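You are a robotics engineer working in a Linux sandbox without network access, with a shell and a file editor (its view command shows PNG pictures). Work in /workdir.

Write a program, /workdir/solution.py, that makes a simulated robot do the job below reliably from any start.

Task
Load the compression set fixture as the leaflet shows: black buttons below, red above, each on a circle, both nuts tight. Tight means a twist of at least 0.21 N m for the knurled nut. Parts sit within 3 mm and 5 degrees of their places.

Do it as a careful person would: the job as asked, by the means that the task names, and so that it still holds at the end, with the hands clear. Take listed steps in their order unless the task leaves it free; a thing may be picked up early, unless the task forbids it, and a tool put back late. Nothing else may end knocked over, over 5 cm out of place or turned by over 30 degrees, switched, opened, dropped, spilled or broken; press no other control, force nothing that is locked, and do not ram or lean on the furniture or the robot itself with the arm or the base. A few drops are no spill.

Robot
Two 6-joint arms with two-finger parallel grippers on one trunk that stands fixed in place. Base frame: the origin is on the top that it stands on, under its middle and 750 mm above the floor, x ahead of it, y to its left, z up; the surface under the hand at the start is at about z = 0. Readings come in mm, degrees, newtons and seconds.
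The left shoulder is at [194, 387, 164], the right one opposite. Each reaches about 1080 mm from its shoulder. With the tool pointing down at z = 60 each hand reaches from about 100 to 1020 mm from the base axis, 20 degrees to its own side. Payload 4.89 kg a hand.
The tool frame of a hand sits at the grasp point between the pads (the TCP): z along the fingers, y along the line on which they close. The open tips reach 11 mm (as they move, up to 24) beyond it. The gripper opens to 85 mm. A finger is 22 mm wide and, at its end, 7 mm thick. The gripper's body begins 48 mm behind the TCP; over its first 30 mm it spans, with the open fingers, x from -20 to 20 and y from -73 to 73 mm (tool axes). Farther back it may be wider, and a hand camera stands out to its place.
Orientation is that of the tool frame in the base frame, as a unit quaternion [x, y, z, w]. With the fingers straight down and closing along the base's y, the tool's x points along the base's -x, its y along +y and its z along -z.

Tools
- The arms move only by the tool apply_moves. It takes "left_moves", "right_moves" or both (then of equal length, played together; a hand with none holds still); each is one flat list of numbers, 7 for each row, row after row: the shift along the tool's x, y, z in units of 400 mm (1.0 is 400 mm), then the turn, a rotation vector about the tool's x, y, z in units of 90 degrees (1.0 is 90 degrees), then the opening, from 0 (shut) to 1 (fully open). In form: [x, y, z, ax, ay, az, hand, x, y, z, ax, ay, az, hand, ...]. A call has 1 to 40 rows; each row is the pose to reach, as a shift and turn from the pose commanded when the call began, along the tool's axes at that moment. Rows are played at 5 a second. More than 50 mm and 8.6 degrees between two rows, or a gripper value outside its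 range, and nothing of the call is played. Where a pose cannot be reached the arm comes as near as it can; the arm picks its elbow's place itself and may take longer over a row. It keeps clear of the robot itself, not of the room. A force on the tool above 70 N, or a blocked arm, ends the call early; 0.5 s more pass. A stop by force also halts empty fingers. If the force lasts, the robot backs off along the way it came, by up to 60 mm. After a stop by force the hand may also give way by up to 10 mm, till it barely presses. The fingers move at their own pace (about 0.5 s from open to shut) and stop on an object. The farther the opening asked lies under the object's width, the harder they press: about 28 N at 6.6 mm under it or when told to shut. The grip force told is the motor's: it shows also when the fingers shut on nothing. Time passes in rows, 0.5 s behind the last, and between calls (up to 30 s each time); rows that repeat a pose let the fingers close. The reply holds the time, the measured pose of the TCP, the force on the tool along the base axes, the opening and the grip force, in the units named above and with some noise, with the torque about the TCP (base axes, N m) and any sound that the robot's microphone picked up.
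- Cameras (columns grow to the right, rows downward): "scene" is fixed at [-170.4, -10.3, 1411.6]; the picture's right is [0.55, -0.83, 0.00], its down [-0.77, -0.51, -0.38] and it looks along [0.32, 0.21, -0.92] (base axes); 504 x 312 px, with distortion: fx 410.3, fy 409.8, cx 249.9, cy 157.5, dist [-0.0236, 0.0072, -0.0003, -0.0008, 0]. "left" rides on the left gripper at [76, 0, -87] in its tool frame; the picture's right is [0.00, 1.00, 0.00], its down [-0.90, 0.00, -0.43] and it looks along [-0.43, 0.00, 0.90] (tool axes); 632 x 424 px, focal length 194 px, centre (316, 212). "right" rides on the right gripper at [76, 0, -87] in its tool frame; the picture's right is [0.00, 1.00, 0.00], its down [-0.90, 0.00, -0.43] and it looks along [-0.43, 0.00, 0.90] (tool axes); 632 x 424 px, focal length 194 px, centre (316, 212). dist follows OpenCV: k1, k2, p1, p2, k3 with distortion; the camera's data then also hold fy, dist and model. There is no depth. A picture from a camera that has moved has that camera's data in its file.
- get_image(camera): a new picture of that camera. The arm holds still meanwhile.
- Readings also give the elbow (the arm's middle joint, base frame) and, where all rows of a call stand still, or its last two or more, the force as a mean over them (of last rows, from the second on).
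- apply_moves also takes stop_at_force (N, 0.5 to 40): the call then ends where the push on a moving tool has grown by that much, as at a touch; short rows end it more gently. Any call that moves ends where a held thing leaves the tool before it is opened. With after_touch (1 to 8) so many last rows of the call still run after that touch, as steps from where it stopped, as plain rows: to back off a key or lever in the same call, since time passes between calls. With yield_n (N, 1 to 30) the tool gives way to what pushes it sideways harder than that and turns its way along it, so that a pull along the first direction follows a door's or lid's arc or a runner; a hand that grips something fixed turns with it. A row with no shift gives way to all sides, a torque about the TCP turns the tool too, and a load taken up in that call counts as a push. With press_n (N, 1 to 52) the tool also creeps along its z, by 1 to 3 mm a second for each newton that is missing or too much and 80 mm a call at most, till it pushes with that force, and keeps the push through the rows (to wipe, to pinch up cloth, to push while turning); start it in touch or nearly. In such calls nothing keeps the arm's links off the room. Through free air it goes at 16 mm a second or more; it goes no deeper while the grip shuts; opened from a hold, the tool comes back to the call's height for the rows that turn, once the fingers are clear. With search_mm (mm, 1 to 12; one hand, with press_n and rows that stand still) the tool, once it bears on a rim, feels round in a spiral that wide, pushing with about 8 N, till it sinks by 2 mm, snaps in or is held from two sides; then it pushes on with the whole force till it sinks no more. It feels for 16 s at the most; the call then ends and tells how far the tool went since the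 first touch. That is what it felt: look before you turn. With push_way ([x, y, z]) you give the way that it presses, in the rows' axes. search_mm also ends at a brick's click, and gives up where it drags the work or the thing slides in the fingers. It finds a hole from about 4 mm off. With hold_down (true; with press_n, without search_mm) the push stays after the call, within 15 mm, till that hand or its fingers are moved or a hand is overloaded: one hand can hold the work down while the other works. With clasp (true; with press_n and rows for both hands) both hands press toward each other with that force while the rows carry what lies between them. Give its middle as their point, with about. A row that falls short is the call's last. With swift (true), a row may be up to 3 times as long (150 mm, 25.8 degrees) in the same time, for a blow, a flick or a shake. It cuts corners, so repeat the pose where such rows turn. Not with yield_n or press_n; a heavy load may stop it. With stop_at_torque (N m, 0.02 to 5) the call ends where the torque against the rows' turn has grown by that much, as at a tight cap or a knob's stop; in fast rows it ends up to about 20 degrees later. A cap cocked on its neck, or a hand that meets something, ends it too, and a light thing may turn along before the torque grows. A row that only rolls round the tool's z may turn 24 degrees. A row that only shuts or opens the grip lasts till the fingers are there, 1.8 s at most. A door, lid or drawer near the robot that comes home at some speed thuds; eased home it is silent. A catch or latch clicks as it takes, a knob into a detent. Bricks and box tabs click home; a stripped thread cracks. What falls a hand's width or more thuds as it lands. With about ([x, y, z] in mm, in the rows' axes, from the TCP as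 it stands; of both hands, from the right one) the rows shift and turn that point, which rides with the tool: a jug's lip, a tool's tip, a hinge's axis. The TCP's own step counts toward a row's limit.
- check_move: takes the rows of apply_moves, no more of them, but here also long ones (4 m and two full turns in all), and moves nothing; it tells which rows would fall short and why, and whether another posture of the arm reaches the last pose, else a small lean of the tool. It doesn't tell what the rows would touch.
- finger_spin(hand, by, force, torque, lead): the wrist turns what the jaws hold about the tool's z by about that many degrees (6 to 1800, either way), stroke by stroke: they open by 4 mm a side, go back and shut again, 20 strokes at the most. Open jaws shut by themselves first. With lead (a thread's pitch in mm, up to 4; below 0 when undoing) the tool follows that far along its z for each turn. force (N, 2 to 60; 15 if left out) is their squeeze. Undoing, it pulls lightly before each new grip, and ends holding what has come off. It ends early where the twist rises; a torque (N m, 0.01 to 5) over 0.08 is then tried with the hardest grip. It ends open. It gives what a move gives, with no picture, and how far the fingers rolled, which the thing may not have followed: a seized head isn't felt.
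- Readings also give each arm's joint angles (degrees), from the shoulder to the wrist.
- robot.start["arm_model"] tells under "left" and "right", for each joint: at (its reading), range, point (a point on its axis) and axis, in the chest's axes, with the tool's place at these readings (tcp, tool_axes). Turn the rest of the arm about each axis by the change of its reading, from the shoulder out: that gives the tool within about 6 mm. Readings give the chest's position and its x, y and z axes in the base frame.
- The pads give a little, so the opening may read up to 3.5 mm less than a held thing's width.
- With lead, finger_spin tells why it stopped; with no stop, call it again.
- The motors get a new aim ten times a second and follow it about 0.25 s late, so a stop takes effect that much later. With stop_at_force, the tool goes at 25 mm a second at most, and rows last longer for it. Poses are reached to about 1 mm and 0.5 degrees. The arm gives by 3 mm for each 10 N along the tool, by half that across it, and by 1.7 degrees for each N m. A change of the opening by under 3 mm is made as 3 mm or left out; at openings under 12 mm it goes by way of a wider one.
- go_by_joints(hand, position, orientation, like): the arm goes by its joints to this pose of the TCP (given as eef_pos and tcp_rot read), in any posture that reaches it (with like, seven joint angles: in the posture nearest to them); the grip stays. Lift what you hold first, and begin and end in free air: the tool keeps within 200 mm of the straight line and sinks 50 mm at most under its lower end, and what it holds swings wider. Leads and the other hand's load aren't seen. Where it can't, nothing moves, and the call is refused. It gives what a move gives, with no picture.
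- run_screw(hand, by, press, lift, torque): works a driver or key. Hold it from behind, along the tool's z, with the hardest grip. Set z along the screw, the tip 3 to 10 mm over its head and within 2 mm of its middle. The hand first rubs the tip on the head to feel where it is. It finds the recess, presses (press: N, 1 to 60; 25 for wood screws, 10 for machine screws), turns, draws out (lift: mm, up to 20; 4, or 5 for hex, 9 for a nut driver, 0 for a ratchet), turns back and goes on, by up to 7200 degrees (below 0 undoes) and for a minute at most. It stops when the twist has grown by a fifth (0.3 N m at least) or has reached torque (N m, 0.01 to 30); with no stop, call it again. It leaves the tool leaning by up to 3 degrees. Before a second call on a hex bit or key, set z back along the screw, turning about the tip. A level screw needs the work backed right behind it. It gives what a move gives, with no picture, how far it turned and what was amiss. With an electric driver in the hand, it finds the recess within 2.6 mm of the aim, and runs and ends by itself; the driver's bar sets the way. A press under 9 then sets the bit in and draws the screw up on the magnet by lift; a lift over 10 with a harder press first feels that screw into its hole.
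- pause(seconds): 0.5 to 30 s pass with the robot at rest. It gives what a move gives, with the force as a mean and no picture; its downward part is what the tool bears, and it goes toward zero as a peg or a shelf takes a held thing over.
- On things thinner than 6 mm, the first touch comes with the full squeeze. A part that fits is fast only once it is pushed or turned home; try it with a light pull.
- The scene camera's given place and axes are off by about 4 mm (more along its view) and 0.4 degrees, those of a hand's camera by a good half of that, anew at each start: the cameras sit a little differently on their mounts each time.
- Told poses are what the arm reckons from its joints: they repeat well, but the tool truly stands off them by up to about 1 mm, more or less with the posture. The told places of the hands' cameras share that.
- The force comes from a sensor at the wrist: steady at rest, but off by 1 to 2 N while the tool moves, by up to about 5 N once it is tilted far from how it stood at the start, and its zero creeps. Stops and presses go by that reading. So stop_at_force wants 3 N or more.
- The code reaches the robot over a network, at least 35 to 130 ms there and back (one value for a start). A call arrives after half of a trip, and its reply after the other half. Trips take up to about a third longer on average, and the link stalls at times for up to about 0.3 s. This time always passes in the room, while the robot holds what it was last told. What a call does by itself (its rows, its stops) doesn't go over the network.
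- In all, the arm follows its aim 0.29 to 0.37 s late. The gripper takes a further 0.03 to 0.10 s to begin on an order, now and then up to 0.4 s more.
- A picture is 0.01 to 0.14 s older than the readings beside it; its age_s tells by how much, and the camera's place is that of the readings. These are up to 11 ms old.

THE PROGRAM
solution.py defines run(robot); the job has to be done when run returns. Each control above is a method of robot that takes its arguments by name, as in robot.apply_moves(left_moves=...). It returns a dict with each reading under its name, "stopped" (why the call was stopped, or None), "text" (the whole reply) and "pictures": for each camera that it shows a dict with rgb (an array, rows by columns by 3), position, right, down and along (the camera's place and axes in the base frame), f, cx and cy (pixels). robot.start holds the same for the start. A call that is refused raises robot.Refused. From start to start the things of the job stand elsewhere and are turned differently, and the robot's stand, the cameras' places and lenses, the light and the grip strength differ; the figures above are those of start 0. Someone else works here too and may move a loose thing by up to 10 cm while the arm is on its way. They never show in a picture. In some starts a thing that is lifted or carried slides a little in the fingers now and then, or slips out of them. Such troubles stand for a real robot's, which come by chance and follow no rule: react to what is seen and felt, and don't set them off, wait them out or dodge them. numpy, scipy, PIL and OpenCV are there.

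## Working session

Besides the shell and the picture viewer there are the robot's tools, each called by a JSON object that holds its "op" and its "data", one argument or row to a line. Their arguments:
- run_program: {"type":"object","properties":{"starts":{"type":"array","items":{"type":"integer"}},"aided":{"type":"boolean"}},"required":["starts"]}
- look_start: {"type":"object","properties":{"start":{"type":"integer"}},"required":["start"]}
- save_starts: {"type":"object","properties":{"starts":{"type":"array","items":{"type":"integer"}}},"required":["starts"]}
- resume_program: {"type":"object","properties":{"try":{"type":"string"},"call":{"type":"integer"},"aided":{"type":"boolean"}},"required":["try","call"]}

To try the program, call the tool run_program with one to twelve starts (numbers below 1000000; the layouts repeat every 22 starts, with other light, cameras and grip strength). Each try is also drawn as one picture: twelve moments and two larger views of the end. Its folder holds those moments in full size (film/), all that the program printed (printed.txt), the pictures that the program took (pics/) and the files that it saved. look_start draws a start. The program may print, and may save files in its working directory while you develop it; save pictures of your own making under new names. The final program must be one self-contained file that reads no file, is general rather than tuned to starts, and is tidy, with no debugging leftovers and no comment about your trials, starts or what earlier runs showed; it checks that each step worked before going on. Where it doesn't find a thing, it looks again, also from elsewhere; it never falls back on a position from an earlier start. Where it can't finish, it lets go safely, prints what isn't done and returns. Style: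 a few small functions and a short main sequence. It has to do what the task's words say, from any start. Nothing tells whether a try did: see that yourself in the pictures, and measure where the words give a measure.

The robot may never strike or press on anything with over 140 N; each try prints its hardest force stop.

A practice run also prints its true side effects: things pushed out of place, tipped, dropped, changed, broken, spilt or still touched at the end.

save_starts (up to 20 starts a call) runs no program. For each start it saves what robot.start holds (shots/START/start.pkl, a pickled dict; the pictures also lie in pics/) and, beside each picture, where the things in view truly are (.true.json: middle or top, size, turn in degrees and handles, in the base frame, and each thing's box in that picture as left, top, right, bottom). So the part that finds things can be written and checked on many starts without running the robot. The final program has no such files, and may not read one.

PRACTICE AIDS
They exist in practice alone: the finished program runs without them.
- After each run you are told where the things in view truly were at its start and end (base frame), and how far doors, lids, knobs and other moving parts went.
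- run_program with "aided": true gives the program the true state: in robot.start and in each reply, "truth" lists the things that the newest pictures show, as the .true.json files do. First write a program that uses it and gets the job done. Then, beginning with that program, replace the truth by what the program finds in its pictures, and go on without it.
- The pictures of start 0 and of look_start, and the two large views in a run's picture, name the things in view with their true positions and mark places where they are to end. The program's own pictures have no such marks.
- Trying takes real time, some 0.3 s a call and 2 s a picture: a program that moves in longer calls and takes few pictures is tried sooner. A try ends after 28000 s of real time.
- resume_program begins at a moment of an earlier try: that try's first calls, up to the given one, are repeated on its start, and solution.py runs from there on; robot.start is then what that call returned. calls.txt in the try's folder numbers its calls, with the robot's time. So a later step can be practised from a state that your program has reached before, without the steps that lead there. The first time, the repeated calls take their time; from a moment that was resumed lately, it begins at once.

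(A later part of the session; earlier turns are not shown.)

{"op": "run_program", "data": {
  "starts": [220,221,222,223,224,225]
}}

```text
start 220: the program ran to its end; ended at 1157 s after 609 calls; force stops 0; side effects: none; picture: runs/042_start220/film.png
truly, at the start (base frame, mm): fixture base middle [290.0, 245.0, 34.0], turned -90.0 degrees; set button middle [137.0, 277.0, 6.0], turned 77.0 degrees; set button middle [466.0, -18.0, 6.0], turned -141.0 degrees; set button middle [158.0, -69.0, 6.0], turned 26.0 degrees; spacer ring middle [408.0, -5.0, 5.0], turned -12.0 degrees; spacer ring middle [523.0, -46.0, 5.0], turned -114.0 degrees; platen middle [303.0, 462.0, 18.0], turned -73.0 degrees; set button middle [384.0, 296.0, 6.0], turned 155.0 degrees; set button middle [129.0, 147.0, 6.0], turned 118.0 degrees; set button middle [319.0, 43.0, 6.0], turned 23.0 degrees; spacer ring middle [189.0, 167.0, 5.0], turned 136.0 degrees; spacer ring middle [373.0, 41.0, 5.0], turned -45.0 degrees; platen middle [395.0, 490.0, 18.0], turned -73.0 degrees; knurled nut middle [194.0, 304.0, 9.0], turned -124.0 degrees; knurled nut middle [402.0, 239.0, 9.0], turned 7.0 degrees; leaflet middle [599.0, 259.0, 133.0], turned -94.0 degrees
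truly, at the end (base frame, mm): fixture base middle [290.0, 245.0, 34.0], turned -90.0 degrees; platen middle [290.0, 245.0, 33.0], turned 89.0 degrees; spacer ring middle [289.0, 169.0, 42.0], turned 120.0 degrees; platen middle [289.0, 245.0, 54.0], turned 90.0 degrees; knurled nut middle [290.0, 321.0, 67.0], turned -132.0 degrees; knurled nut middle [289.0, 169.0, 67.0], turned -61.0 degrees; guide pin middle [415.0, -326.0, 50.0], turned -90.0 degrees; core pin middle [415.0, -378.0, 26.0], turned -90.0 degrees; leaflet middle [599.0, -460.0, 133.0], turned -90.0 degrees; rubber charge middle [380.0, -240.0, 6.0], turned -85.0 degrees; core pin middle [415.0, -430.0, 26.0], turned -90.0 degrees; inner tube middle [310.0, -265.0, 12.0], turned -90.0 degrees; pin block middle [415.0, -430.0, 10.0], turned -90.0 degrees; inner tube middle [310.0, -197.0, 12.0], turned -90.0 degrees; rubber charge middle [380.0, -152.0, 6.0], turned -94.0 degrees; core pin middle [415.0, -482.0, 26.0], turned -90.0 degrees
The fixture is loaded, and its nuts bore 0.37 and 0.32 N m.

start 221: the program ran to its end; ended at 1439 s after 883 calls; force stops 0; side effects: none; picture: runs/042_start221/film.png
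truly, at the start (base frame, mm): fixture base middle [211.0, 367.0, 34.0], turned -71.0 degrees; set button middle [216.0, 87.0, 6.0], turned -178.0 degrees; set button middle [556.0, 132.0, 6.0], turned -134.0 degrees; set button middle [335.0, 73.0, 6.0], turned 136.0 degrees; spacer ring middle [456.0, 346.0, 5.0], turned -45.0 degrees; spacer ring middle [450.0, 415.0, 5.0], turned 100.0 degrees; platen middle [214.0, 606.0, 18.0], turned -86.0 degrees; set button middle [331.0, 374.0, 6.0], turned 153.0 degrees; set button middle [114.0, 220.0, 6.0], turned 178.0 degrees; set button middle [401.0, 116.0, 6.0], turned 115.0 degrees; spacer ring middle [222.0, 219.0, 5.0], turned 27.0 degrees; spacer ring middle [384.0, 177.0, 5.0], turned -74.0 degrees; platen middle [310.0, 613.0, 18.0], turned -86.0 degrees; knurled nut middle [399.0, 403.0, 9.0], turned -88.0 degrees; knurled nut middle [434.0, 515.0, 9.0], turned -151.0 degrees; rubber charge middle [380.0, -52.0, 6.0], turned -94.0 degrees
truly, at the end (base frame, mm): fixture base middle [212.0, 367.0, 34.0], turned -73.0 degrees; set button middle [212.0, 367.0, 23.0], turned -116.0 degrees; set button middle [201.0, 406.0, 23.0], turned -57.0 degrees; set button middle [223.0, 329.0, 23.0], turned -147.0 degrees; spacer ring middle [234.0, 294.0, 22.0], turned -133.0 degrees; spacer ring middle [189.0, 439.0, 42.0], turned 164.0 degrees; platen middle [212.0, 367.0, 33.0], turned 107.0 degrees; set button middle [213.0, 367.0, 43.0], turned -130.0 degrees; set button middle [201.0, 405.0, 43.0], turned -150.0 degrees; set button middle [224.0, 328.0, 43.0], turned 57.0 degrees; spacer ring middle [235.0, 294.0, 42.0], turned -86.0 degrees; platen middle [212.0, 367.0, 54.0], turned 107.0 degrees; knurled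 nut middle [234.0, 294.0, 67.0], turned 71.0 degrees; knurled nut middle [189.0, 440.0, 67.0], turned -151.0 degrees; leaflet middle [606.0, 403.0, 133.0], turned -89.0 degrees; guide pin middle [415.0, -226.0, 50.0], turned -90.0 degrees
The fixture is loaded, and its nuts bore 0.35 and 0.30 N m.

start 222: the program ran to its end; ended at 1158 s after 617 calls; force stops 0; side effects: none; picture: runs/042_start222/film.png
truly, at the start (base frame, mm): fixture base middle [290.0, 245.0, 34.0], turned -90.0 degrees; set button middle [341.0, -44.0, 6.0], turned 47.0 degrees; set button middle [521.0, 16.0, 6.0], turned 5.0 degrees; set button middle [461.0, -47.0, 6.0], turned 64.0 degrees; spacer ring middle [195.0, 133.0, 5.0], turned 127.0 degrees; spacer ring middle [422.0, 239.0, 5.0], turned 60.0 degrees; platen middle [331.0, 509.0, 18.0], turned -104.0 degrees; set button middle [263.0, 80.0, 6.0], turned 136.0 degrees; set button middle [151.0, 71.0, 6.0], turned 89.0 degrees; set button middle [178.0, 254.0, 6.0], turned -21.0 degrees; spacer ring middle [364.0, 333.0, 5.0], turned 127.0 degrees; spacer ring middle [445.0, 170.0, 5.0], turned -179.0 degrees; platen middle [424.0, 487.0, 18.0], turned -104.0 degrees; knurled nut middle [418.0, 67.0, 9.0], turned 160.0 degrees; leaflet middle [598.0, 270.0, 133.0], turned -89.0 degrees; plate rest middle [378.0, 498.0, 7.0], turned -104.0 degrees
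truly, at the end (base frame, mm): fixture base middle [290.0, 245.0, 34.0], turned -90.0 degrees; platen middle [289.0, 245.0, 54.0], turned 90.0 degrees; platen middle [290.0, 245.0, 33.0], turned 90.0 degrees; knurled nut middle [290.0, 321.0, 67.0], turned -173.0 degrees; knurled nut middle [290.0, 169.0, 67.0], turned 74.0 degrees; guide pin middle [415.0, -326.0, 50.0], turned -90.0 degrees; core pin middle [415.0, -378.0, 26.0], turned -90.0 degrees; leaflet middle [599.0, -460.0, 133.0], turned -90.0 degrees; rubber charge middle [380.0, -240.0, 6.0], turned -85.0 degrees; core pin middle [415.0, -430.0, 26.0], turned -90.0 degrees; inner tube middle [310.0, -265.0, 12.0], turned -90.0 degrees; pin block middle [415.0, -430.0, 10.0], turned -90.0 degrees; inner tube middle [310.0, -197.0, 12.0], turned -90.0 degrees; rubber charge middle [380.0, -152.0, 6.0], turned -94.0 degrees; core pin middle [415.0, -482.0, 26.0], turned -90.0 degrees; guide pin middle [415.0, -534.0, 50.0], turned -90.0 degrees
The fixture is loaded, and its nuts bore 0.41 and 0.31 N m.

start 223: the program ran to its end; ended at 1243 s after 720 calls; force stops 0; side effects: none; picture: runs/042_start223/film.png
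truly, at the start (base frame, mm): fixture base middle [290.0, 345.0, 34.0], turned -90.0 degrees; set button middle [86.0, 2.0, 6.0], turned -87.0 degrees; set button middle [190.0, 344.0, 6.0], turned -173.0 degrees; set button middle [283.0, 42.0, 6.0], turned -99.0 degrees; spacer ring middle [447.0, 70.0, 5.0], turned 58.0 degrees; spacer ring middle [245.0, 108.0, 5.0], turned 46.0 degrees; platen middle [319.0, 605.0, 18.0], turned -69.0 degrees; set button middle [442.0, 404.0, 6.0], turned 76.0 degrees; set button middle [177.0, 446.0, 6.0], turned -50.0 degrees; set button middle [193.0, 198.0, 6.0], turned -34.0 degrees; spacer ring middle [327.0, 207.0, 5.0], turned -3.0 degrees; spacer ring middle [413.0, 343.0, 5.0], turned 158.0 degrees; platen middle [409.0, 639.0, 18.0], turned -69.0 degrees; knurled nut middle [135.0, 528.0, 9.0], turned 71.0 degrees; knurled nut middle [203.0, 261.0, 9.0], turned -152.0 degrees; rubber charge middle [380.0, -52.0, 6.0], turned -94.0 degrees
truly, at the end (base frame, mm): fixture base middle [289.0, 345.0, 34.0], turned -90.0 degrees; set button middle [288.0, 384.0, 23.0], turned -175.0 degrees; set button middle [289.0, 345.0, 23.0], turned 142.0 degrees; set button middle [289.0, 305.0, 23.0], turned -9.0 degrees; spacer ring middle [288.0, 269.0, 42.0], turned 12.0 degrees; spacer ring middle [289.0, 421.0, 22.0], turned 76.0 degrees; platen middle [288.0, 345.0, 33.0], turned -90.0 degrees; set button middle [288.0, 305.0, 43.0], turned 151.0 degrees; set button middle [288.0, 385.0, 43.0], turned -127.0 degrees; set button middle [288.0, 345.0, 43.0], turned -50.0 degrees; spacer ring middle [289.0, 421.0, 42.0], turned 30.0 degrees; spacer ring middle [288.0, 269.0, 22.0], turned 83.0 degrees; platen middle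 [288.0, 345.0, 53.0], turned -90.0 degrees; knurled nut middle [289.0, 421.0, 66.0], turned -29.0 degrees; knurled nut middle [289.0, 269.0, 66.0], turned 75.0 degrees; guide pin middle [415.0, -226.0, 50.0], turned -90.0 degrees
The fixture is loaded, and its nuts bore 0.44 and 0.45 N m.

start 224: the program ran to its end; ended at 1106 s after 588 calls; force stops 0; side effects: none; picture: runs/042_start224/film.png
truly, at the start (base frame, mm): fixture base middle [290.0, 345.0, 34.0], turned -90.0 degrees; set button middle [162.0, 359.0, 6.0], turned -145.0 degrees; set button middle [110.0, 179.0, 6.0], turned 32.0 degrees; set button middle [295.0, 123.0, 6.0], turned -175.0 degrees; spacer ring middle [362.0, 538.0, 5.0], turned -94.0 degrees; spacer ring middle [352.0, 76.0, 5.0], turned 144.0 degrees; platen middle [189.0, 631.0, 18.0], turned -95.0 degrees; set button middle [384.0, 155.0, 6.0], turned -104.0 degrees; set button middle [284.0, 492.0, 6.0], turned 88.0 degrees; set button middle [140.0, 10.0, 6.0], turned -112.0 degrees; spacer ring middle [400.0, 298.0, 5.0], turned 107.0 degrees; spacer ring middle [286.0, 183.0, 5.0], turned 51.0 degrees; platen middle [285.0, 623.0, 18.0], turned -95.0 degrees; knurled nut middle [375.0, 209.0, 9.0], turned -153.0 degrees; knurled nut middle [494.0, 67.0, 9.0], turned 166.0 degrees; leaflet middle [544.0, 462.0, 133.0], turned -91.0 degrees
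truly, at the end (base frame, mm): fixture base middle [288.0, 346.0, 34.0], turned -90.0 degrees; set button middle [289.0, 386.0, 23.0], turned 154.0 degrees; set button middle [288.0, 347.0, 23.0], turned 47.0 degrees; set button middle [288.0, 306.0, 23.0], turned 139.0 degrees; spacer ring middle [288.0, 270.0, 22.0], turned 116.0 degrees; platen middle [289.0, 346.0, 53.0], turned 90.0 degrees; set button middle [289.0, 306.0, 43.0], turned -132.0 degrees; set button middle [289.0, 385.0, 43.0], turned -17.0 degrees; set button middle [290.0, 345.0, 43.0], turned 128.0 degrees; spacer ring middle [288.0, 270.0, 42.0], turned 52.0 degrees; spacer ring middle [289.0, 421.0, 42.0], turned -173.0 degrees; platen middle [289.0, 345.0, 33.0], turned -90.0 degrees; knurled nut middle [289.0, 422.0, 67.0], turned 103.0 degrees; knurled nut middle [288.0, 270.0, 66.0], turned 27.0 degrees; guide pin middle [415.0, -226.0, 50.0], turned -90.0 degrees; leaflet middle [599.0, -360.0, 133.0], turned -90.0 degrees
The fixture is loaded, and its nuts bore 0.30 and 0.45 N m.

start 225: the program ran to its end; ended at 1218 s after 664 calls; force stops 0; side effects: none; picture: runs/042_start225/film.png
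truly, at the start (base frame, mm): fixture base middle [332.0, 337.0, 34.0], turned -91.0 degrees; set button middle [190.0, 309.0, 6.0], turned 157.0 degrees; set button middle [437.0, 78.0, 6.0], turned -162.0 degrees; set button middle [166.0, 113.0, 6.0], turned -112.0 degrees; spacer ring middle [423.0, 307.0, 5.0], turned 83.0 degrees; spacer ring middle [192.0, 363.0, 5.0], turned -120.0 degrees; platen middle [231.0, 620.0, 18.0], turned -90.0 degrees; set button middle [254.0, 298.0, 6.0], turned 18.0 degrees; set button middle [253.0, 370.0, 6.0], turned -159.0 degrees; set button middle [152.0, 4.0, 6.0], turned 155.0 degrees; spacer ring middle [407.0, 425.0, 5.0], turned 19.0 degrees; spacer ring middle [259.0, 227.0, 5.0], turned 84.0 degrees; platen middle [327.0, 621.0, 18.0], turned -90.0 degrees; knurled nut middle [395.0, 508.0, 9.0], turned -134.0 degrees; knurled nut middle [211.0, 167.0, 9.0], turned 88.0 degrees; plate rest middle [279.0, 621.0, 7.0], turned -90.0 degrees
truly, at the end (base frame, mm): fixture base middle [331.0, 337.0, 34.0], turned -91.0 degrees; set button middle [331.0, 377.0, 23.0], turned 125.0 degrees; set button middle [330.0, 297.0, 23.0], turned 137.0 degrees; set button middle [331.0, 338.0, 23.0], turned 37.0 degrees; spacer ring middle [330.0, 261.0, 22.0], turned 82.0 degrees; spacer ring middle [332.0, 413.0, 42.0], turned -167.0 degrees; platen middle [330.0, 337.0, 53.0], turned -91.0 degrees; set button middle [330.0, 298.0, 43.0], turned 77.0 degrees; set button middle [330.0, 337.0, 43.0], turned 155.0 degrees; set button middle [330.0, 377.0, 43.0], turned 79.0 degrees; spacer ring middle [329.0, 261.0, 42.0], turned 68.0 degrees; platen middle [331.0, 337.0, 33.0], turned -91.0 degrees; knurled nut middle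 [330.0, 261.0, 67.0], turned 51.0 degrees; knurled nut middle [332.0, 413.0, 66.0], turned 118.0 degrees; guide pin middle [415.0, -226.0, 50.0], turned -90.0 degrees; leaflet middle [599.0, -360.0, 133.0], turned -90.0 degrees
The fixture is loaded, and its nuts bore 0.44 and 0.34 N m.
```

```bash
cd /workdir; cat > side.py <<'E'
# last picture of each try, cropped and enlarged -> v/a.png
import sys,glob,cv2,numpy as np
ims=[]
for d in sys.argv[1:]:
    f=sorted(glob.glob(f'runs/{d}/pics/*_[lr]*.png'),key=lambda f:int(f.split('/')[-1].split('_')[0]))[-1]
    im=cv2.imread(f)[70:260,156:476]; im=cv2.resize(im,None,fx=2.4,fy=2.4,interpolation=cv2.INTER_CUBIC)
    cv2.putText(im,d,(5,22),0,.7,(0,0,255),2); ims.append(im)
while len(ims)%2: ims.append(0*ims[0])
cv2.imwrite('v/a.png',np.vstack([np.hstack(ims[i:i+2]) for i in range(0,len(ims),2)]))
E
python3 side.py 042_start220 042_start222 042_start223 042_start224; cat t21.py; cat runs/042_start220/pics/$(ls runs/042_start220/pics | grep json | sort -n | tail -1)
```

```text
# side views of a run: creep vs truth
from rp import *; import core; from core import *
np.set_printoptions(suppress=True,precision=1,linewidth=200)
ims=[]
for run in sys.argv[1:]:
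  for i,p in enumerate(pics(run)):
    if abs(p['pose'][4]+48)>2: continue
    v=view(p); T=p['truth']; B=Thing(**p['base']); R=turn(B.yaw*UP); o=[];e=[]
    b=[t for t in T or [] if t['name']=='fixture base']
    for k,at,z in STACK:
        if k in BUTTONS:
            t=Thing(k,B.foot+at*direction(B.yaw)+z*UP); c=(creep(v,t)@R)[:2]; o.append(c)
            bs=[x for x in T or [] if 'button' in x['name'] and np.linalg.norm(np.array(x['centre'])-t.foot-6*UP)<12]
            e.append(c-((np.array(bs[0]['centre'])-t.foot)@R)[:2] if bs else [np.nan]*2)
    o=np.array(o);e=np.array(e)
    print(run,i,p['hand'],round(wrap(p['pose'][3]-B.yaw)),'along',o[:,0],'across',o[:,1],'| err',e[:,0],e[:,1])
    uv=v.pixels(B.foot+35*UP).round().astype(int); ims.append(p['pic']['rgb'][uv[1]-35:uv[1]+35,uv[0]-100:uv[0]+100][::-1,::-1,::-1].copy())
mont(ims,'v/a.png',2,3)
{"position": [468.3, 242.6, 103.0], "right": [-0.0122, -0.9999, -0.0001], "down": [-0.2893, 0.0034, 0.9572], "along": [-0.9572, 0.0117, -0.2893], "f": 193.9, "cx": 316.0, "cy": 212.0, "age_s": 0.045}
```

View /workdir/v/a.png

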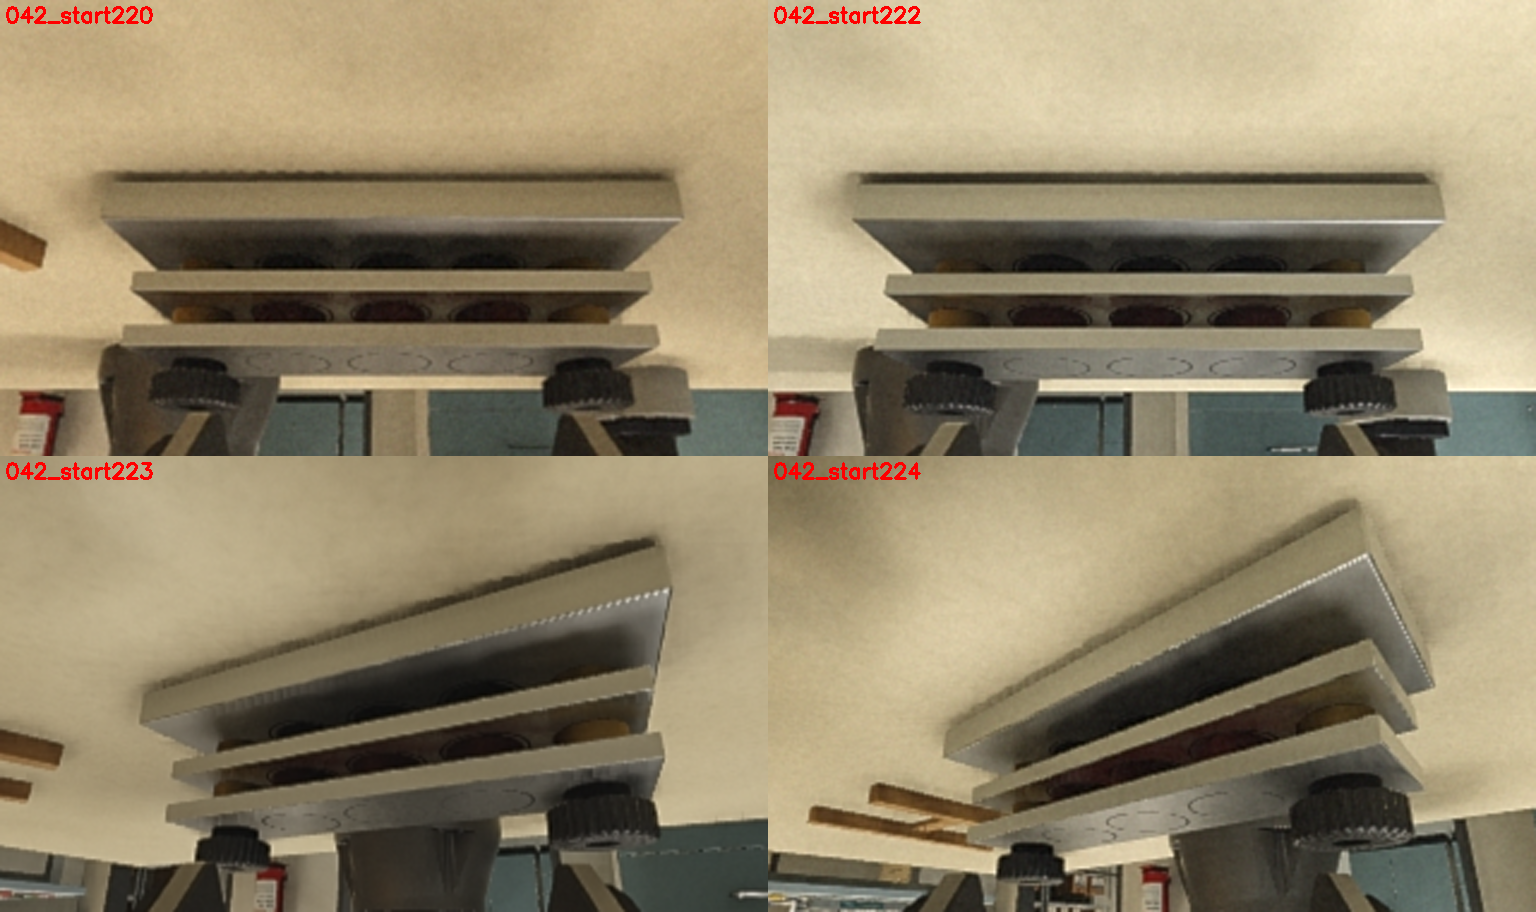

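```bash
cd /workdir && cat > side2.py <<'E'
# last picture of each try, upright, brightened and enlarged -> v/a.png
import sys,glob,cv2,numpy as np
ims=[]
for d in sys.argv[1:]:
    f=sorted(glob.glob(f'runs/{d}/pics/*_[lr]*.png'),key=lambda f:int(f.split('/')[-1].split('_')[0]))[-1]
    im=cv2.imread(f)[158:218,216:416][::-1,::-1]; im=(255*np.clip(im/200.,0,1)**.55).astype(np.uint8)
    im=cv2.resize(im,None,fx=7,fy=7,interpolation=cv2.INTER_CUBIC)
    cv2.putText(im,d,(5,22),0,.7,(0,0,255),2); ims.append(im)
cv2.imwrite('v/a.png',np.vstack(ims))
E
python3 side2.py 042_start220 042_start222
```

```text
(no output)
```

View /workdir/v/a.png

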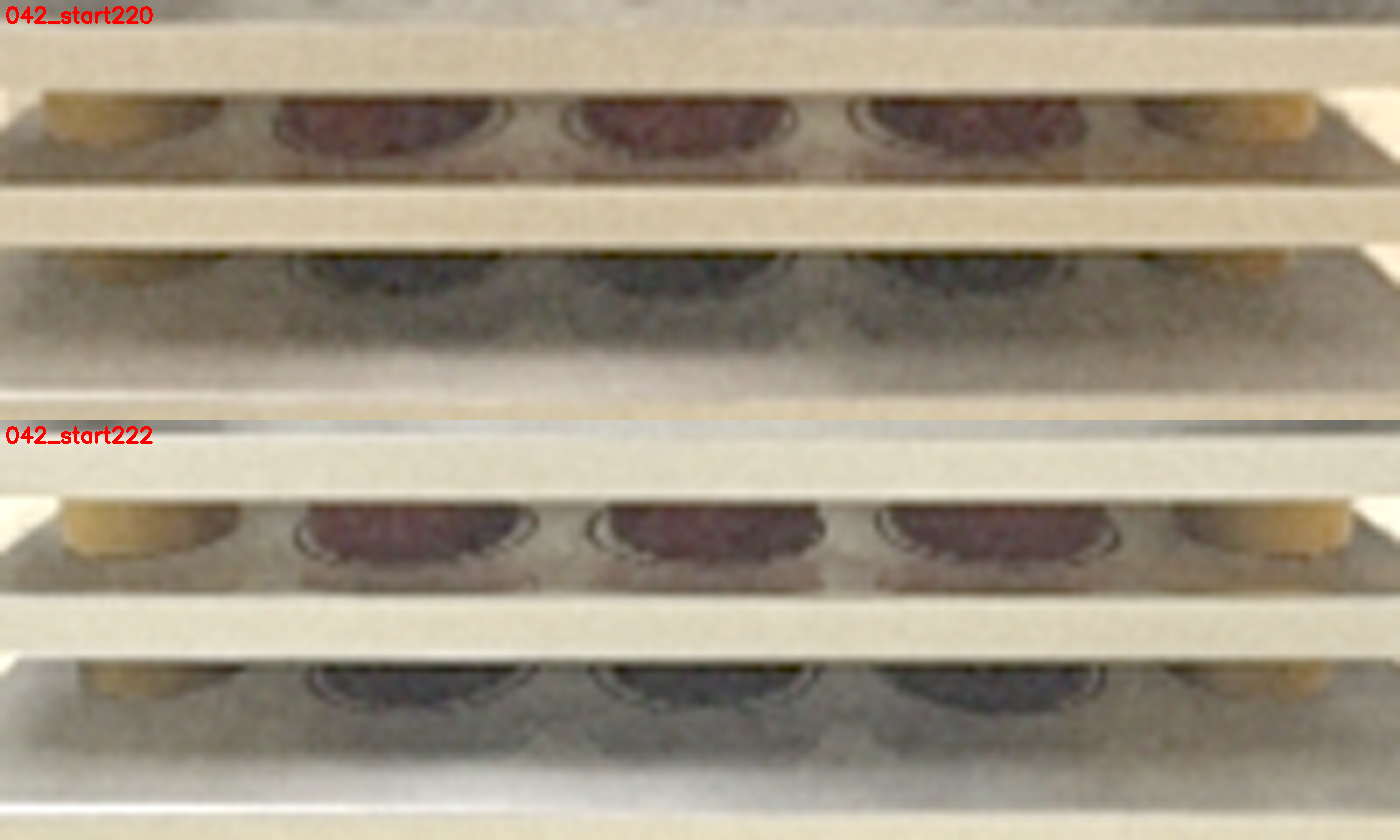

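{"op": "run_program", "data": {
  "starts": [226,227,228,229,230,231]
}}

```text
start 226: the program ran to its end; ended at 1340 s after 692 calls; force stops 0; side effects: none; picture: runs/043_start226/film.png
truly, at the start (base frame, mm): fixture base middle [309.0, 326.0, 34.0], turned 145.0 degrees; set button middle [416.0, 45.0, 6.0], turned 88.0 degrees; set button middle [153.0, 227.0, 6.0], turned 41.0 degrees; set button middle [194.0, 94.0, 6.0], turned 83.0 degrees; spacer ring middle [459.0, 454.0, 5.0], turned 173.0 degrees; spacer ring middle [452.0, 272.0, 5.0], turned -94.0 degrees; platen middle [217.0, 638.0, 18.0], turned -102.0 degrees; set button middle [515.0, 131.0, 6.0], turned -61.0 degrees; set button middle [15.0, 262.0, 6.0], turned 33.0 degrees; set button middle [338.0, 173.0, 6.0], turned 173.0 degrees; spacer ring middle [260.0, 160.0, 5.0], turned 102.0 degrees; spacer ring middle [226.0, 48.0, 5.0], turned -76.0 degrees; platen middle [311.0, 618.0, 18.0], turned -102.0 degrees; knurled nut middle [412.0, 97.0, 9.0], turned 25.0 degrees; knurled nut middle [452.0, 514.0, 9.0], turned 98.0 degrees; rubber charge middle [380.0, -52.0, 6.0], turned -94.0 degrees
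truly, at the end (base frame, mm): fixture base middle [309.0, 325.0, 34.0], turned 145.0 degrees; platen middle [309.0, 325.0, 33.0], turned 145.0 degrees; platen middle [309.0, 325.0, 54.0], turned 145.0 degrees; knurled nut middle [371.0, 282.0, 67.0], turned -3.0 degrees; knurled nut middle [246.0, 368.0, 67.0], turned -134.0 degrees; guide pin middle [415.0, -226.0, 50.0], turned -90.0 degrees; leaflet middle [599.0, -360.0, 133.0], turned -90.0 degrees; core pin middle [415.0, -278.0, 26.0], turned -90.0 degrees; core pin middle [415.0, -330.0, 26.0], turned -90.0 degrees; guide pin middle [415.0, -434.0, 50.0], turned -90.0 degrees; core pin middle [415.0, -382.0, 26.0], turned -90.0 degrees; pin block middle [415.0, -330.0, 10.0], turned -90.0 degrees; mould base middle [290.0, -330.0, 12.0], turned -90.0 degrees; rubber charge middle [380.0, -140.0, 6.0], turned -85.0 degrees; inner tube middle [310.0, -165.0, 12.0], turned -90.0 degrees
The fixture is loaded, and its nuts bore 0.52 and 0.31 N m.

start 227: the program ran to its end; ended at 1245 s after 729 calls; force stops 0; side effects: none; picture: runs/043_start227/film.png
truly, at the start (base frame, mm): fixture base middle [306.0, 402.0, 34.0], turned 25.0 degrees; set button middle [579.0, 130.0, 6.0], turned 159.0 degrees; set button middle [199.0, 105.0, 6.0], turned -176.0 degrees; set button middle [341.0, 135.0, 6.0], turned -167.0 degrees; spacer ring middle [575.0, 56.0, 5.0], turned -102.0 degrees; spacer ring middle [356.0, 205.0, 5.0], turned -133.0 degrees; platen middle [254.0, 638.0, 18.0], turned -96.0 degrees; set button middle [396.0, 54.0, 6.0], turned -82.0 degrees; set button middle [148.0, 361.0, 6.0], turned -95.0 degrees; set button middle [291.0, 30.0, 6.0], turned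 -89.0 degrees; spacer ring middle [448.0, 51.0, 5.0], turned -61.0 degrees; spacer ring middle [200.0, 49.0, 5.0], turned -31.0 degrees; platen middle [350.0, 628.0, 18.0], turned -96.0 degrees; knurled nut middle [421.0, 528.0, 9.0], turned 11.0 degrees; knurled nut middle [266.0, 241.0, 9.0], turned -23.0 degrees; inner tube middle [310.0, -29.0, 12.0], turned -90.0 degrees
truly, at the end (base frame, mm): fixture base middle [306.0, 402.0, 34.0], turned 25.0 degrees; platen middle [307.0, 401.0, 33.0], turned -155.0 degrees; platen middle [307.0, 401.0, 54.0], turned -155.0 degrees; knurled nut middle [376.0, 433.0, 67.0], turned 74.0 degrees; knurled nut middle [237.0, 370.0, 66.0], turned -5.0 degrees; guide pin middle [415.0, -226.0, 50.0], turned -90.0 degrees; leaflet middle [599.0, -360.0, 133.0], turned -90.0 degrees; core pin middle [415.0, -278.0, 26.0], turned -90.0 degrees; core pin middle [415.0, -330.0, 26.0], turned -90.0 degrees; guide pin middle [415.0, -434.0, 50.0], turned -90.0 degrees; core pin middle [415.0, -382.0, 26.0], turned -90.0 degrees; pin block middle [415.0, -330.0, 10.0], turned -90.0 degrees; mould base middle [290.0, -330.0, 12.0], turned -90.0 degrees; rubber charge middle [380.0, -140.0, 6.0], turned -85.0 degrees; inner tube middle [310.0, -165.0, 12.0], turned -90.0 degrees; inner tube middle [310.0, -97.0, 12.0], turned -90.0 degrees
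The fixture is loaded, and its nuts bore 0.32 and 0.30 N m.

start 228: the program ran to its end; ended at 1153 s after 679 calls; force stops 0; side effects: none; picture: runs/043_start228/film.png
truly, at the start (base frame, mm): fixture base middle [138.0, 194.0, 34.0], turned 13.0 degrees; set button middle [448.0, 186.0, 6.0], turned -99.0 degrees; set button middle [235.0, 65.0, 6.0], turned -131.0 degrees; set button middle [114.0, 88.0, 6.0], turned 92.0 degrees; spacer ring middle [425.0, 261.0, 5.0], turned 73.0 degrees; spacer ring middle [147.0, 31.0, 5.0], turned 85.0 degrees; platen middle [205.0, 420.0, 18.0], turned -82.0 degrees; set button middle [311.0, 61.0, 6.0], turned 136.0 degrees; set button middle [583.0, 12.0, 6.0], turned 131.0 degrees; set button middle [224.0, -41.0, 6.0], turned -80.0 degrees; spacer ring middle [451.0, 9.0, 5.0], turned 121.0 degrees; spacer ring middle [352.0, 240.0, 5.0], turned 76.0 degrees; platen middle [300.0, 433.0, 18.0], turned -82.0 degrees; knurled nut middle [409.0, 419.0, 9.0], turned 30.0 degrees; knurled nut middle [348.0, 143.0, 9.0], turned 75.0 degrees; leaflet middle [611.0, 268.0, 133.0], turned -90.0 degrees
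truly, at the end (base frame, mm): fixture base middle [138.0, 193.0, 34.0], turned 13.0 degrees; set button middle [138.0, 193.0, 23.0], turned 109.0 degrees; set button middle [177.0, 202.0, 23.0], turned -43.0 degrees; set button middle [99.0, 184.0, 23.0], turned -44.0 degrees; spacer ring middle [212.0, 210.0, 22.0], turned 87.0 degrees; spacer ring middle [64.0, 177.0, 42.0], turned 25.0 degrees; platen middle [139.0, 193.0, 54.0], turned 13.0 degrees; set button middle [179.0, 202.0, 43.0], turned 73.0 degrees; set button middle [139.0, 193.0, 43.0], turned -96.0 degrees; spacer ring middle [64.0, 176.0, 22.0], turned -31.0 degrees; platen middle [139.0, 193.0, 33.0], turned -167.0 degrees; knurled nut middle [212.0, 210.0, 67.0], turned 36.0 degrees; guide pin middle [415.0, -326.0, 50.0], turned -90.0 degrees; core pin middle [415.0, -378.0, 26.0], turned -90.0 degrees; leaflet middle [599.0, -460.0, 133.0], turned -90.0 degrees; rubber charge middle [380.0, -240.0, 6.0], turned -85.0 degrees
The fixture is loaded, and its nuts bore 0.30 and 0.29 N m.

start 229: the program ran to its end; ended at 1123 s after 644 calls; force stops 0; side effects: none; picture: runs/043_start229/film.png
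truly, at the start (base frame, mm): fixture base middle [295.0, 198.0, 34.0], turned -87.0 degrees; set button middle [408.0, 283.0, 6.0], turned -147.0 degrees; set button middle [568.0, -36.0, 6.0], turned 172.0 degrees; set button middle [88.0, 135.0, 6.0], turned -129.0 degrees; spacer ring middle [369.0, -64.0, 5.0], turned 25.0 degrees; spacer ring middle [208.0, 248.0, 5.0], turned -99.0 degrees; platen middle [281.0, 461.0, 18.0], turned -60.0 degrees; set button middle [169.0, 138.0, 6.0], turned -74.0 degrees; set button middle [183.0, 11.0, 6.0], turned 93.0 degrees; set button middle [353.0, 43.0, 6.0], turned 177.0 degrees; spacer ring middle [447.0, 63.0, 5.0], turned -98.0 degrees; spacer ring middle [316.0, -15.0, 5.0], turned -9.0 degrees; platen middle [364.0, 509.0, 18.0], turned -60.0 degrees; knurled nut middle [148.0, 314.0, 9.0], turned 17.0 degrees; knurled nut middle [448.0, 215.0, 9.0], turned 50.0 degrees; plate rest middle [322.0, 485.0, 7.0], turned -60.0 degrees
truly, at the end (base frame, mm): fixture base middle [294.0, 198.0, 34.0], turned -87.0 degrees; platen middle [294.0, 198.0, 54.0], turned -87.0 degrees; platen middle [294.0, 197.0, 33.0], turned 93.0 degrees; knurled nut middle [290.0, 273.0, 66.0], turned -63.0 degrees; knurled nut middle [298.0, 122.0, 67.0], turned -3.0 degrees; guide pin middle [415.0, -326.0, 50.0], turned -90.0 degrees; core pin middle [415.0, -378.0, 26.0], turned -90.0 degrees; leaflet middle [599.0, -460.0, 133.0], turned -90.0 degrees; rubber charge middle [380.0, -240.0, 6.0], turned -85.0 degrees; core pin middle [415.0, -430.0, 26.0], turned -90.0 degrees; inner tube middle [310.0, -265.0, 12.0], turned -90.0 degrees; pin block middle [415.0, -430.0, 10.0], turned -90.0 degrees; inner tube middle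 [310.0, -197.0, 12.0], turned -90.0 degrees; rubber charge middle [380.0, -152.0, 6.0], turned -94.0 degrees; core pin middle [415.0, -482.0, 26.0], turned -90.0 degrees; guide pin middle [415.0, -534.0, 50.0], turned -90.0 degrees
The fixture is loaded, and its nuts bore 0.30 and 0.33 N m.

start 230: the program ran to its end; ended at 1262 s after 695 calls; force stops 0; side effects: none; picture: runs/043_start230/film.png
truly, at the start (base frame, mm): fixture base middle [290.0, 245.0, 34.0], turned -90.0 degrees; set button middle [408.0, 182.0, 6.0], turned 164.0 degrees; set button middle [183.0, 179.0, 6.0], turned 85.0 degrees; set button middle [511.0, -15.0, 6.0], turned -148.0 degrees; spacer ring middle [198.0, 294.0, 5.0], turned -125.0 degrees; spacer ring middle [185.0, 230.0, 5.0], turned 62.0 degrees; platen middle [319.0, 480.0, 18.0], turned -57.0 degrees; set button middle [207.0, 396.0, 6.0], turned 75.0 degrees; set button middle [259.0, -13.0, 6.0], turned -54.0 degrees; set button middle [168.0, 110.0, 6.0], turned -49.0 degrees; spacer ring middle [453.0, 243.0, 5.0], turned -148.0 degrees; spacer ring middle [314.0, 46.0, 5.0], turned 165.0 degrees; platen middle [400.0, 532.0, 18.0], turned -57.0 degrees; knurled nut middle [393.0, 31.0, 9.0], turned -77.0 degrees; knurled nut middle [86.0, 88.0, 9.0], turned -163.0 degrees; inner tube middle [310.0, -129.0, 12.0], turned -90.0 degrees
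truly, at the end (base frame, mm): fixture base middle [290.0, 245.0, 34.0], turned -90.0 degrees; spacer ring middle [289.0, 320.0, 42.0], turned -140.0 degrees; spacer ring middle [289.0, 168.0, 42.0], turned 75.0 degrees; platen middle [289.0, 245.0, 53.0], turned 90.0 degrees; set button middle [289.0, 205.0, 43.0], turned -49.0 degrees; platen middle [289.0, 244.0, 33.0], turned 90.0 degrees; knurled nut middle [290.0, 169.0, 66.0], turned 153.0 degrees; knurled nut middle [290.0, 321.0, 66.0], turned -53.0 degrees; guide pin middle [415.0, -326.0, 50.0], turned -90.0 degrees; core pin middle [415.0, -378.0, 26.0], turned -90.0 degrees; leaflet middle [599.0, -460.0, 133.0], turned -90.0 degrees; rubber charge middle [380.0, -240.0, 6.0], turned -85.0 degrees; core pin middle [415.0, -430.0, 26.0], turned -90.0 degrees; inner tube middle [310.0, -265.0, 12.0], turned -90.0 degrees; pin block middle [415.0, -430.0, 10.0], turned -90.0 degrees; inner tube middle [310.0, -197.0, 12.0], turned -90.0 degrees
The fixture is loaded, and its nuts bore 0.37 and 0.40 N m.

start 231: the program ran to its end; ended at 1308 s after 720 calls; force stops 0; side effects: none; picture: runs/043_start231/film.png
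truly, at the start (base frame, mm): fixture base middle [250.0, 276.0, 34.0], turned -169.0 degrees; set button middle [235.0, 381.0, 6.0], turned -152.0 degrees; set button middle [368.0, 179.0, 6.0], turned -117.0 degrees; set button middle [256.0, 63.0, 6.0], turned -77.0 degrees; spacer ring middle [392.0, 405.0, 5.0], turned 49.0 degrees; spacer ring middle [394.0, 265.0, 5.0], turned -70.0 degrees; platen middle [253.0, 604.0, 18.0], turned -76.0 degrees; set button middle [476.0, 72.0, 6.0], turned -49.0 degrees; set button middle [405.0, 100.0, 6.0], turned 14.0 degrees; set button middle [311.0, 141.0, 6.0], turned 114.0 degrees; spacer ring middle [627.0, 207.0, 5.0], turned -30.0 degrees; spacer ring middle [303.0, 365.0, 5.0], turned -70.0 degrees; platen middle [346.0, 628.0, 18.0], turned -76.0 degrees; knurled nut middle [273.0, 439.0, 9.0], turned -128.0 degrees; knurled nut middle [460.0, 228.0, 9.0], turned -108.0 degrees; rubber charge middle [380.0, -52.0, 6.0], turned -94.0 degrees
truly, at the end (base frame, mm): fixture base middle [250.0, 275.0, 34.0], turned -169.0 degrees; platen middle [250.0, 276.0, 53.0], turned 11.0 degrees; platen middle [250.0, 276.0, 33.0], turned 11.0 degrees; knurled nut middle [175.0, 261.0, 67.0], turned 110.0 degrees; knurled nut middle [325.0, 289.0, 66.0], turned 145.0 degrees; guide pin middle [415.0, -226.0, 50.0], turned -90.0 degrees; leaflet middle [599.0, -360.0, 133.0], turned -90.0 degrees; core pin middle [415.0, -278.0, 26.0], turned -90.0 degrees; core pin middle [415.0, -330.0, 26.0], turned -90.0 degrees; guide pin middle [415.0, -434.0, 50.0], turned -90.0 degrees; core pin middle [415.0, -382.0, 26.0], turned -90.0 degrees; pin block middle [415.0, -330.0, 10.0], turned -90.0 degrees; mould base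 middle [290.0, -330.0, 12.0], turned -90.0 degrees; rubber charge middle [380.0, -140.0, 6.0], turned -85.0 degrees; inner tube middle [310.0, -165.0, 12.0], turned -90.0 degrees; inner tube middle [310.0, -97.0, 12.0], turned -90.0 degrees
The fixture is loaded, and its nuts bore 0.30 and 0.33 N m.
```

```bash
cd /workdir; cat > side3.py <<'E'
# last picture of each try, upright, brightened and enlarged -> v/a.png
import sys,glob,cv2,numpy as np
ims=[]
for d in sys.argv[2:]:
    f=sorted(glob.glob(f'runs/{d}/pics/*_[lr]*.png'),key=lambda f:int(f.split('/')[-1].split('_')[0]))[-1]
    im=cv2.imread(f)[150:226,206:426][::-1,::-1]; im=(255*np.clip(im/200.,0,1)**.55).astype(np.uint8)
    im=cv2.resize(im,None,fx=6,fy=6,interpolation=cv2.INTER_CUBIC)
    cv2.putText(im,d,(5,22),0,.7,(0,0,255),2); ims.append(im)
cv2.imwrite(f'v/{sys.argv[1]}.png',np.vstack(ims))
E
python3 side3.py a 043_start226 043_start227 043_start228; python3 side3.py b 043_start229 043_start230 043_start231
```

```text
(no output)
```

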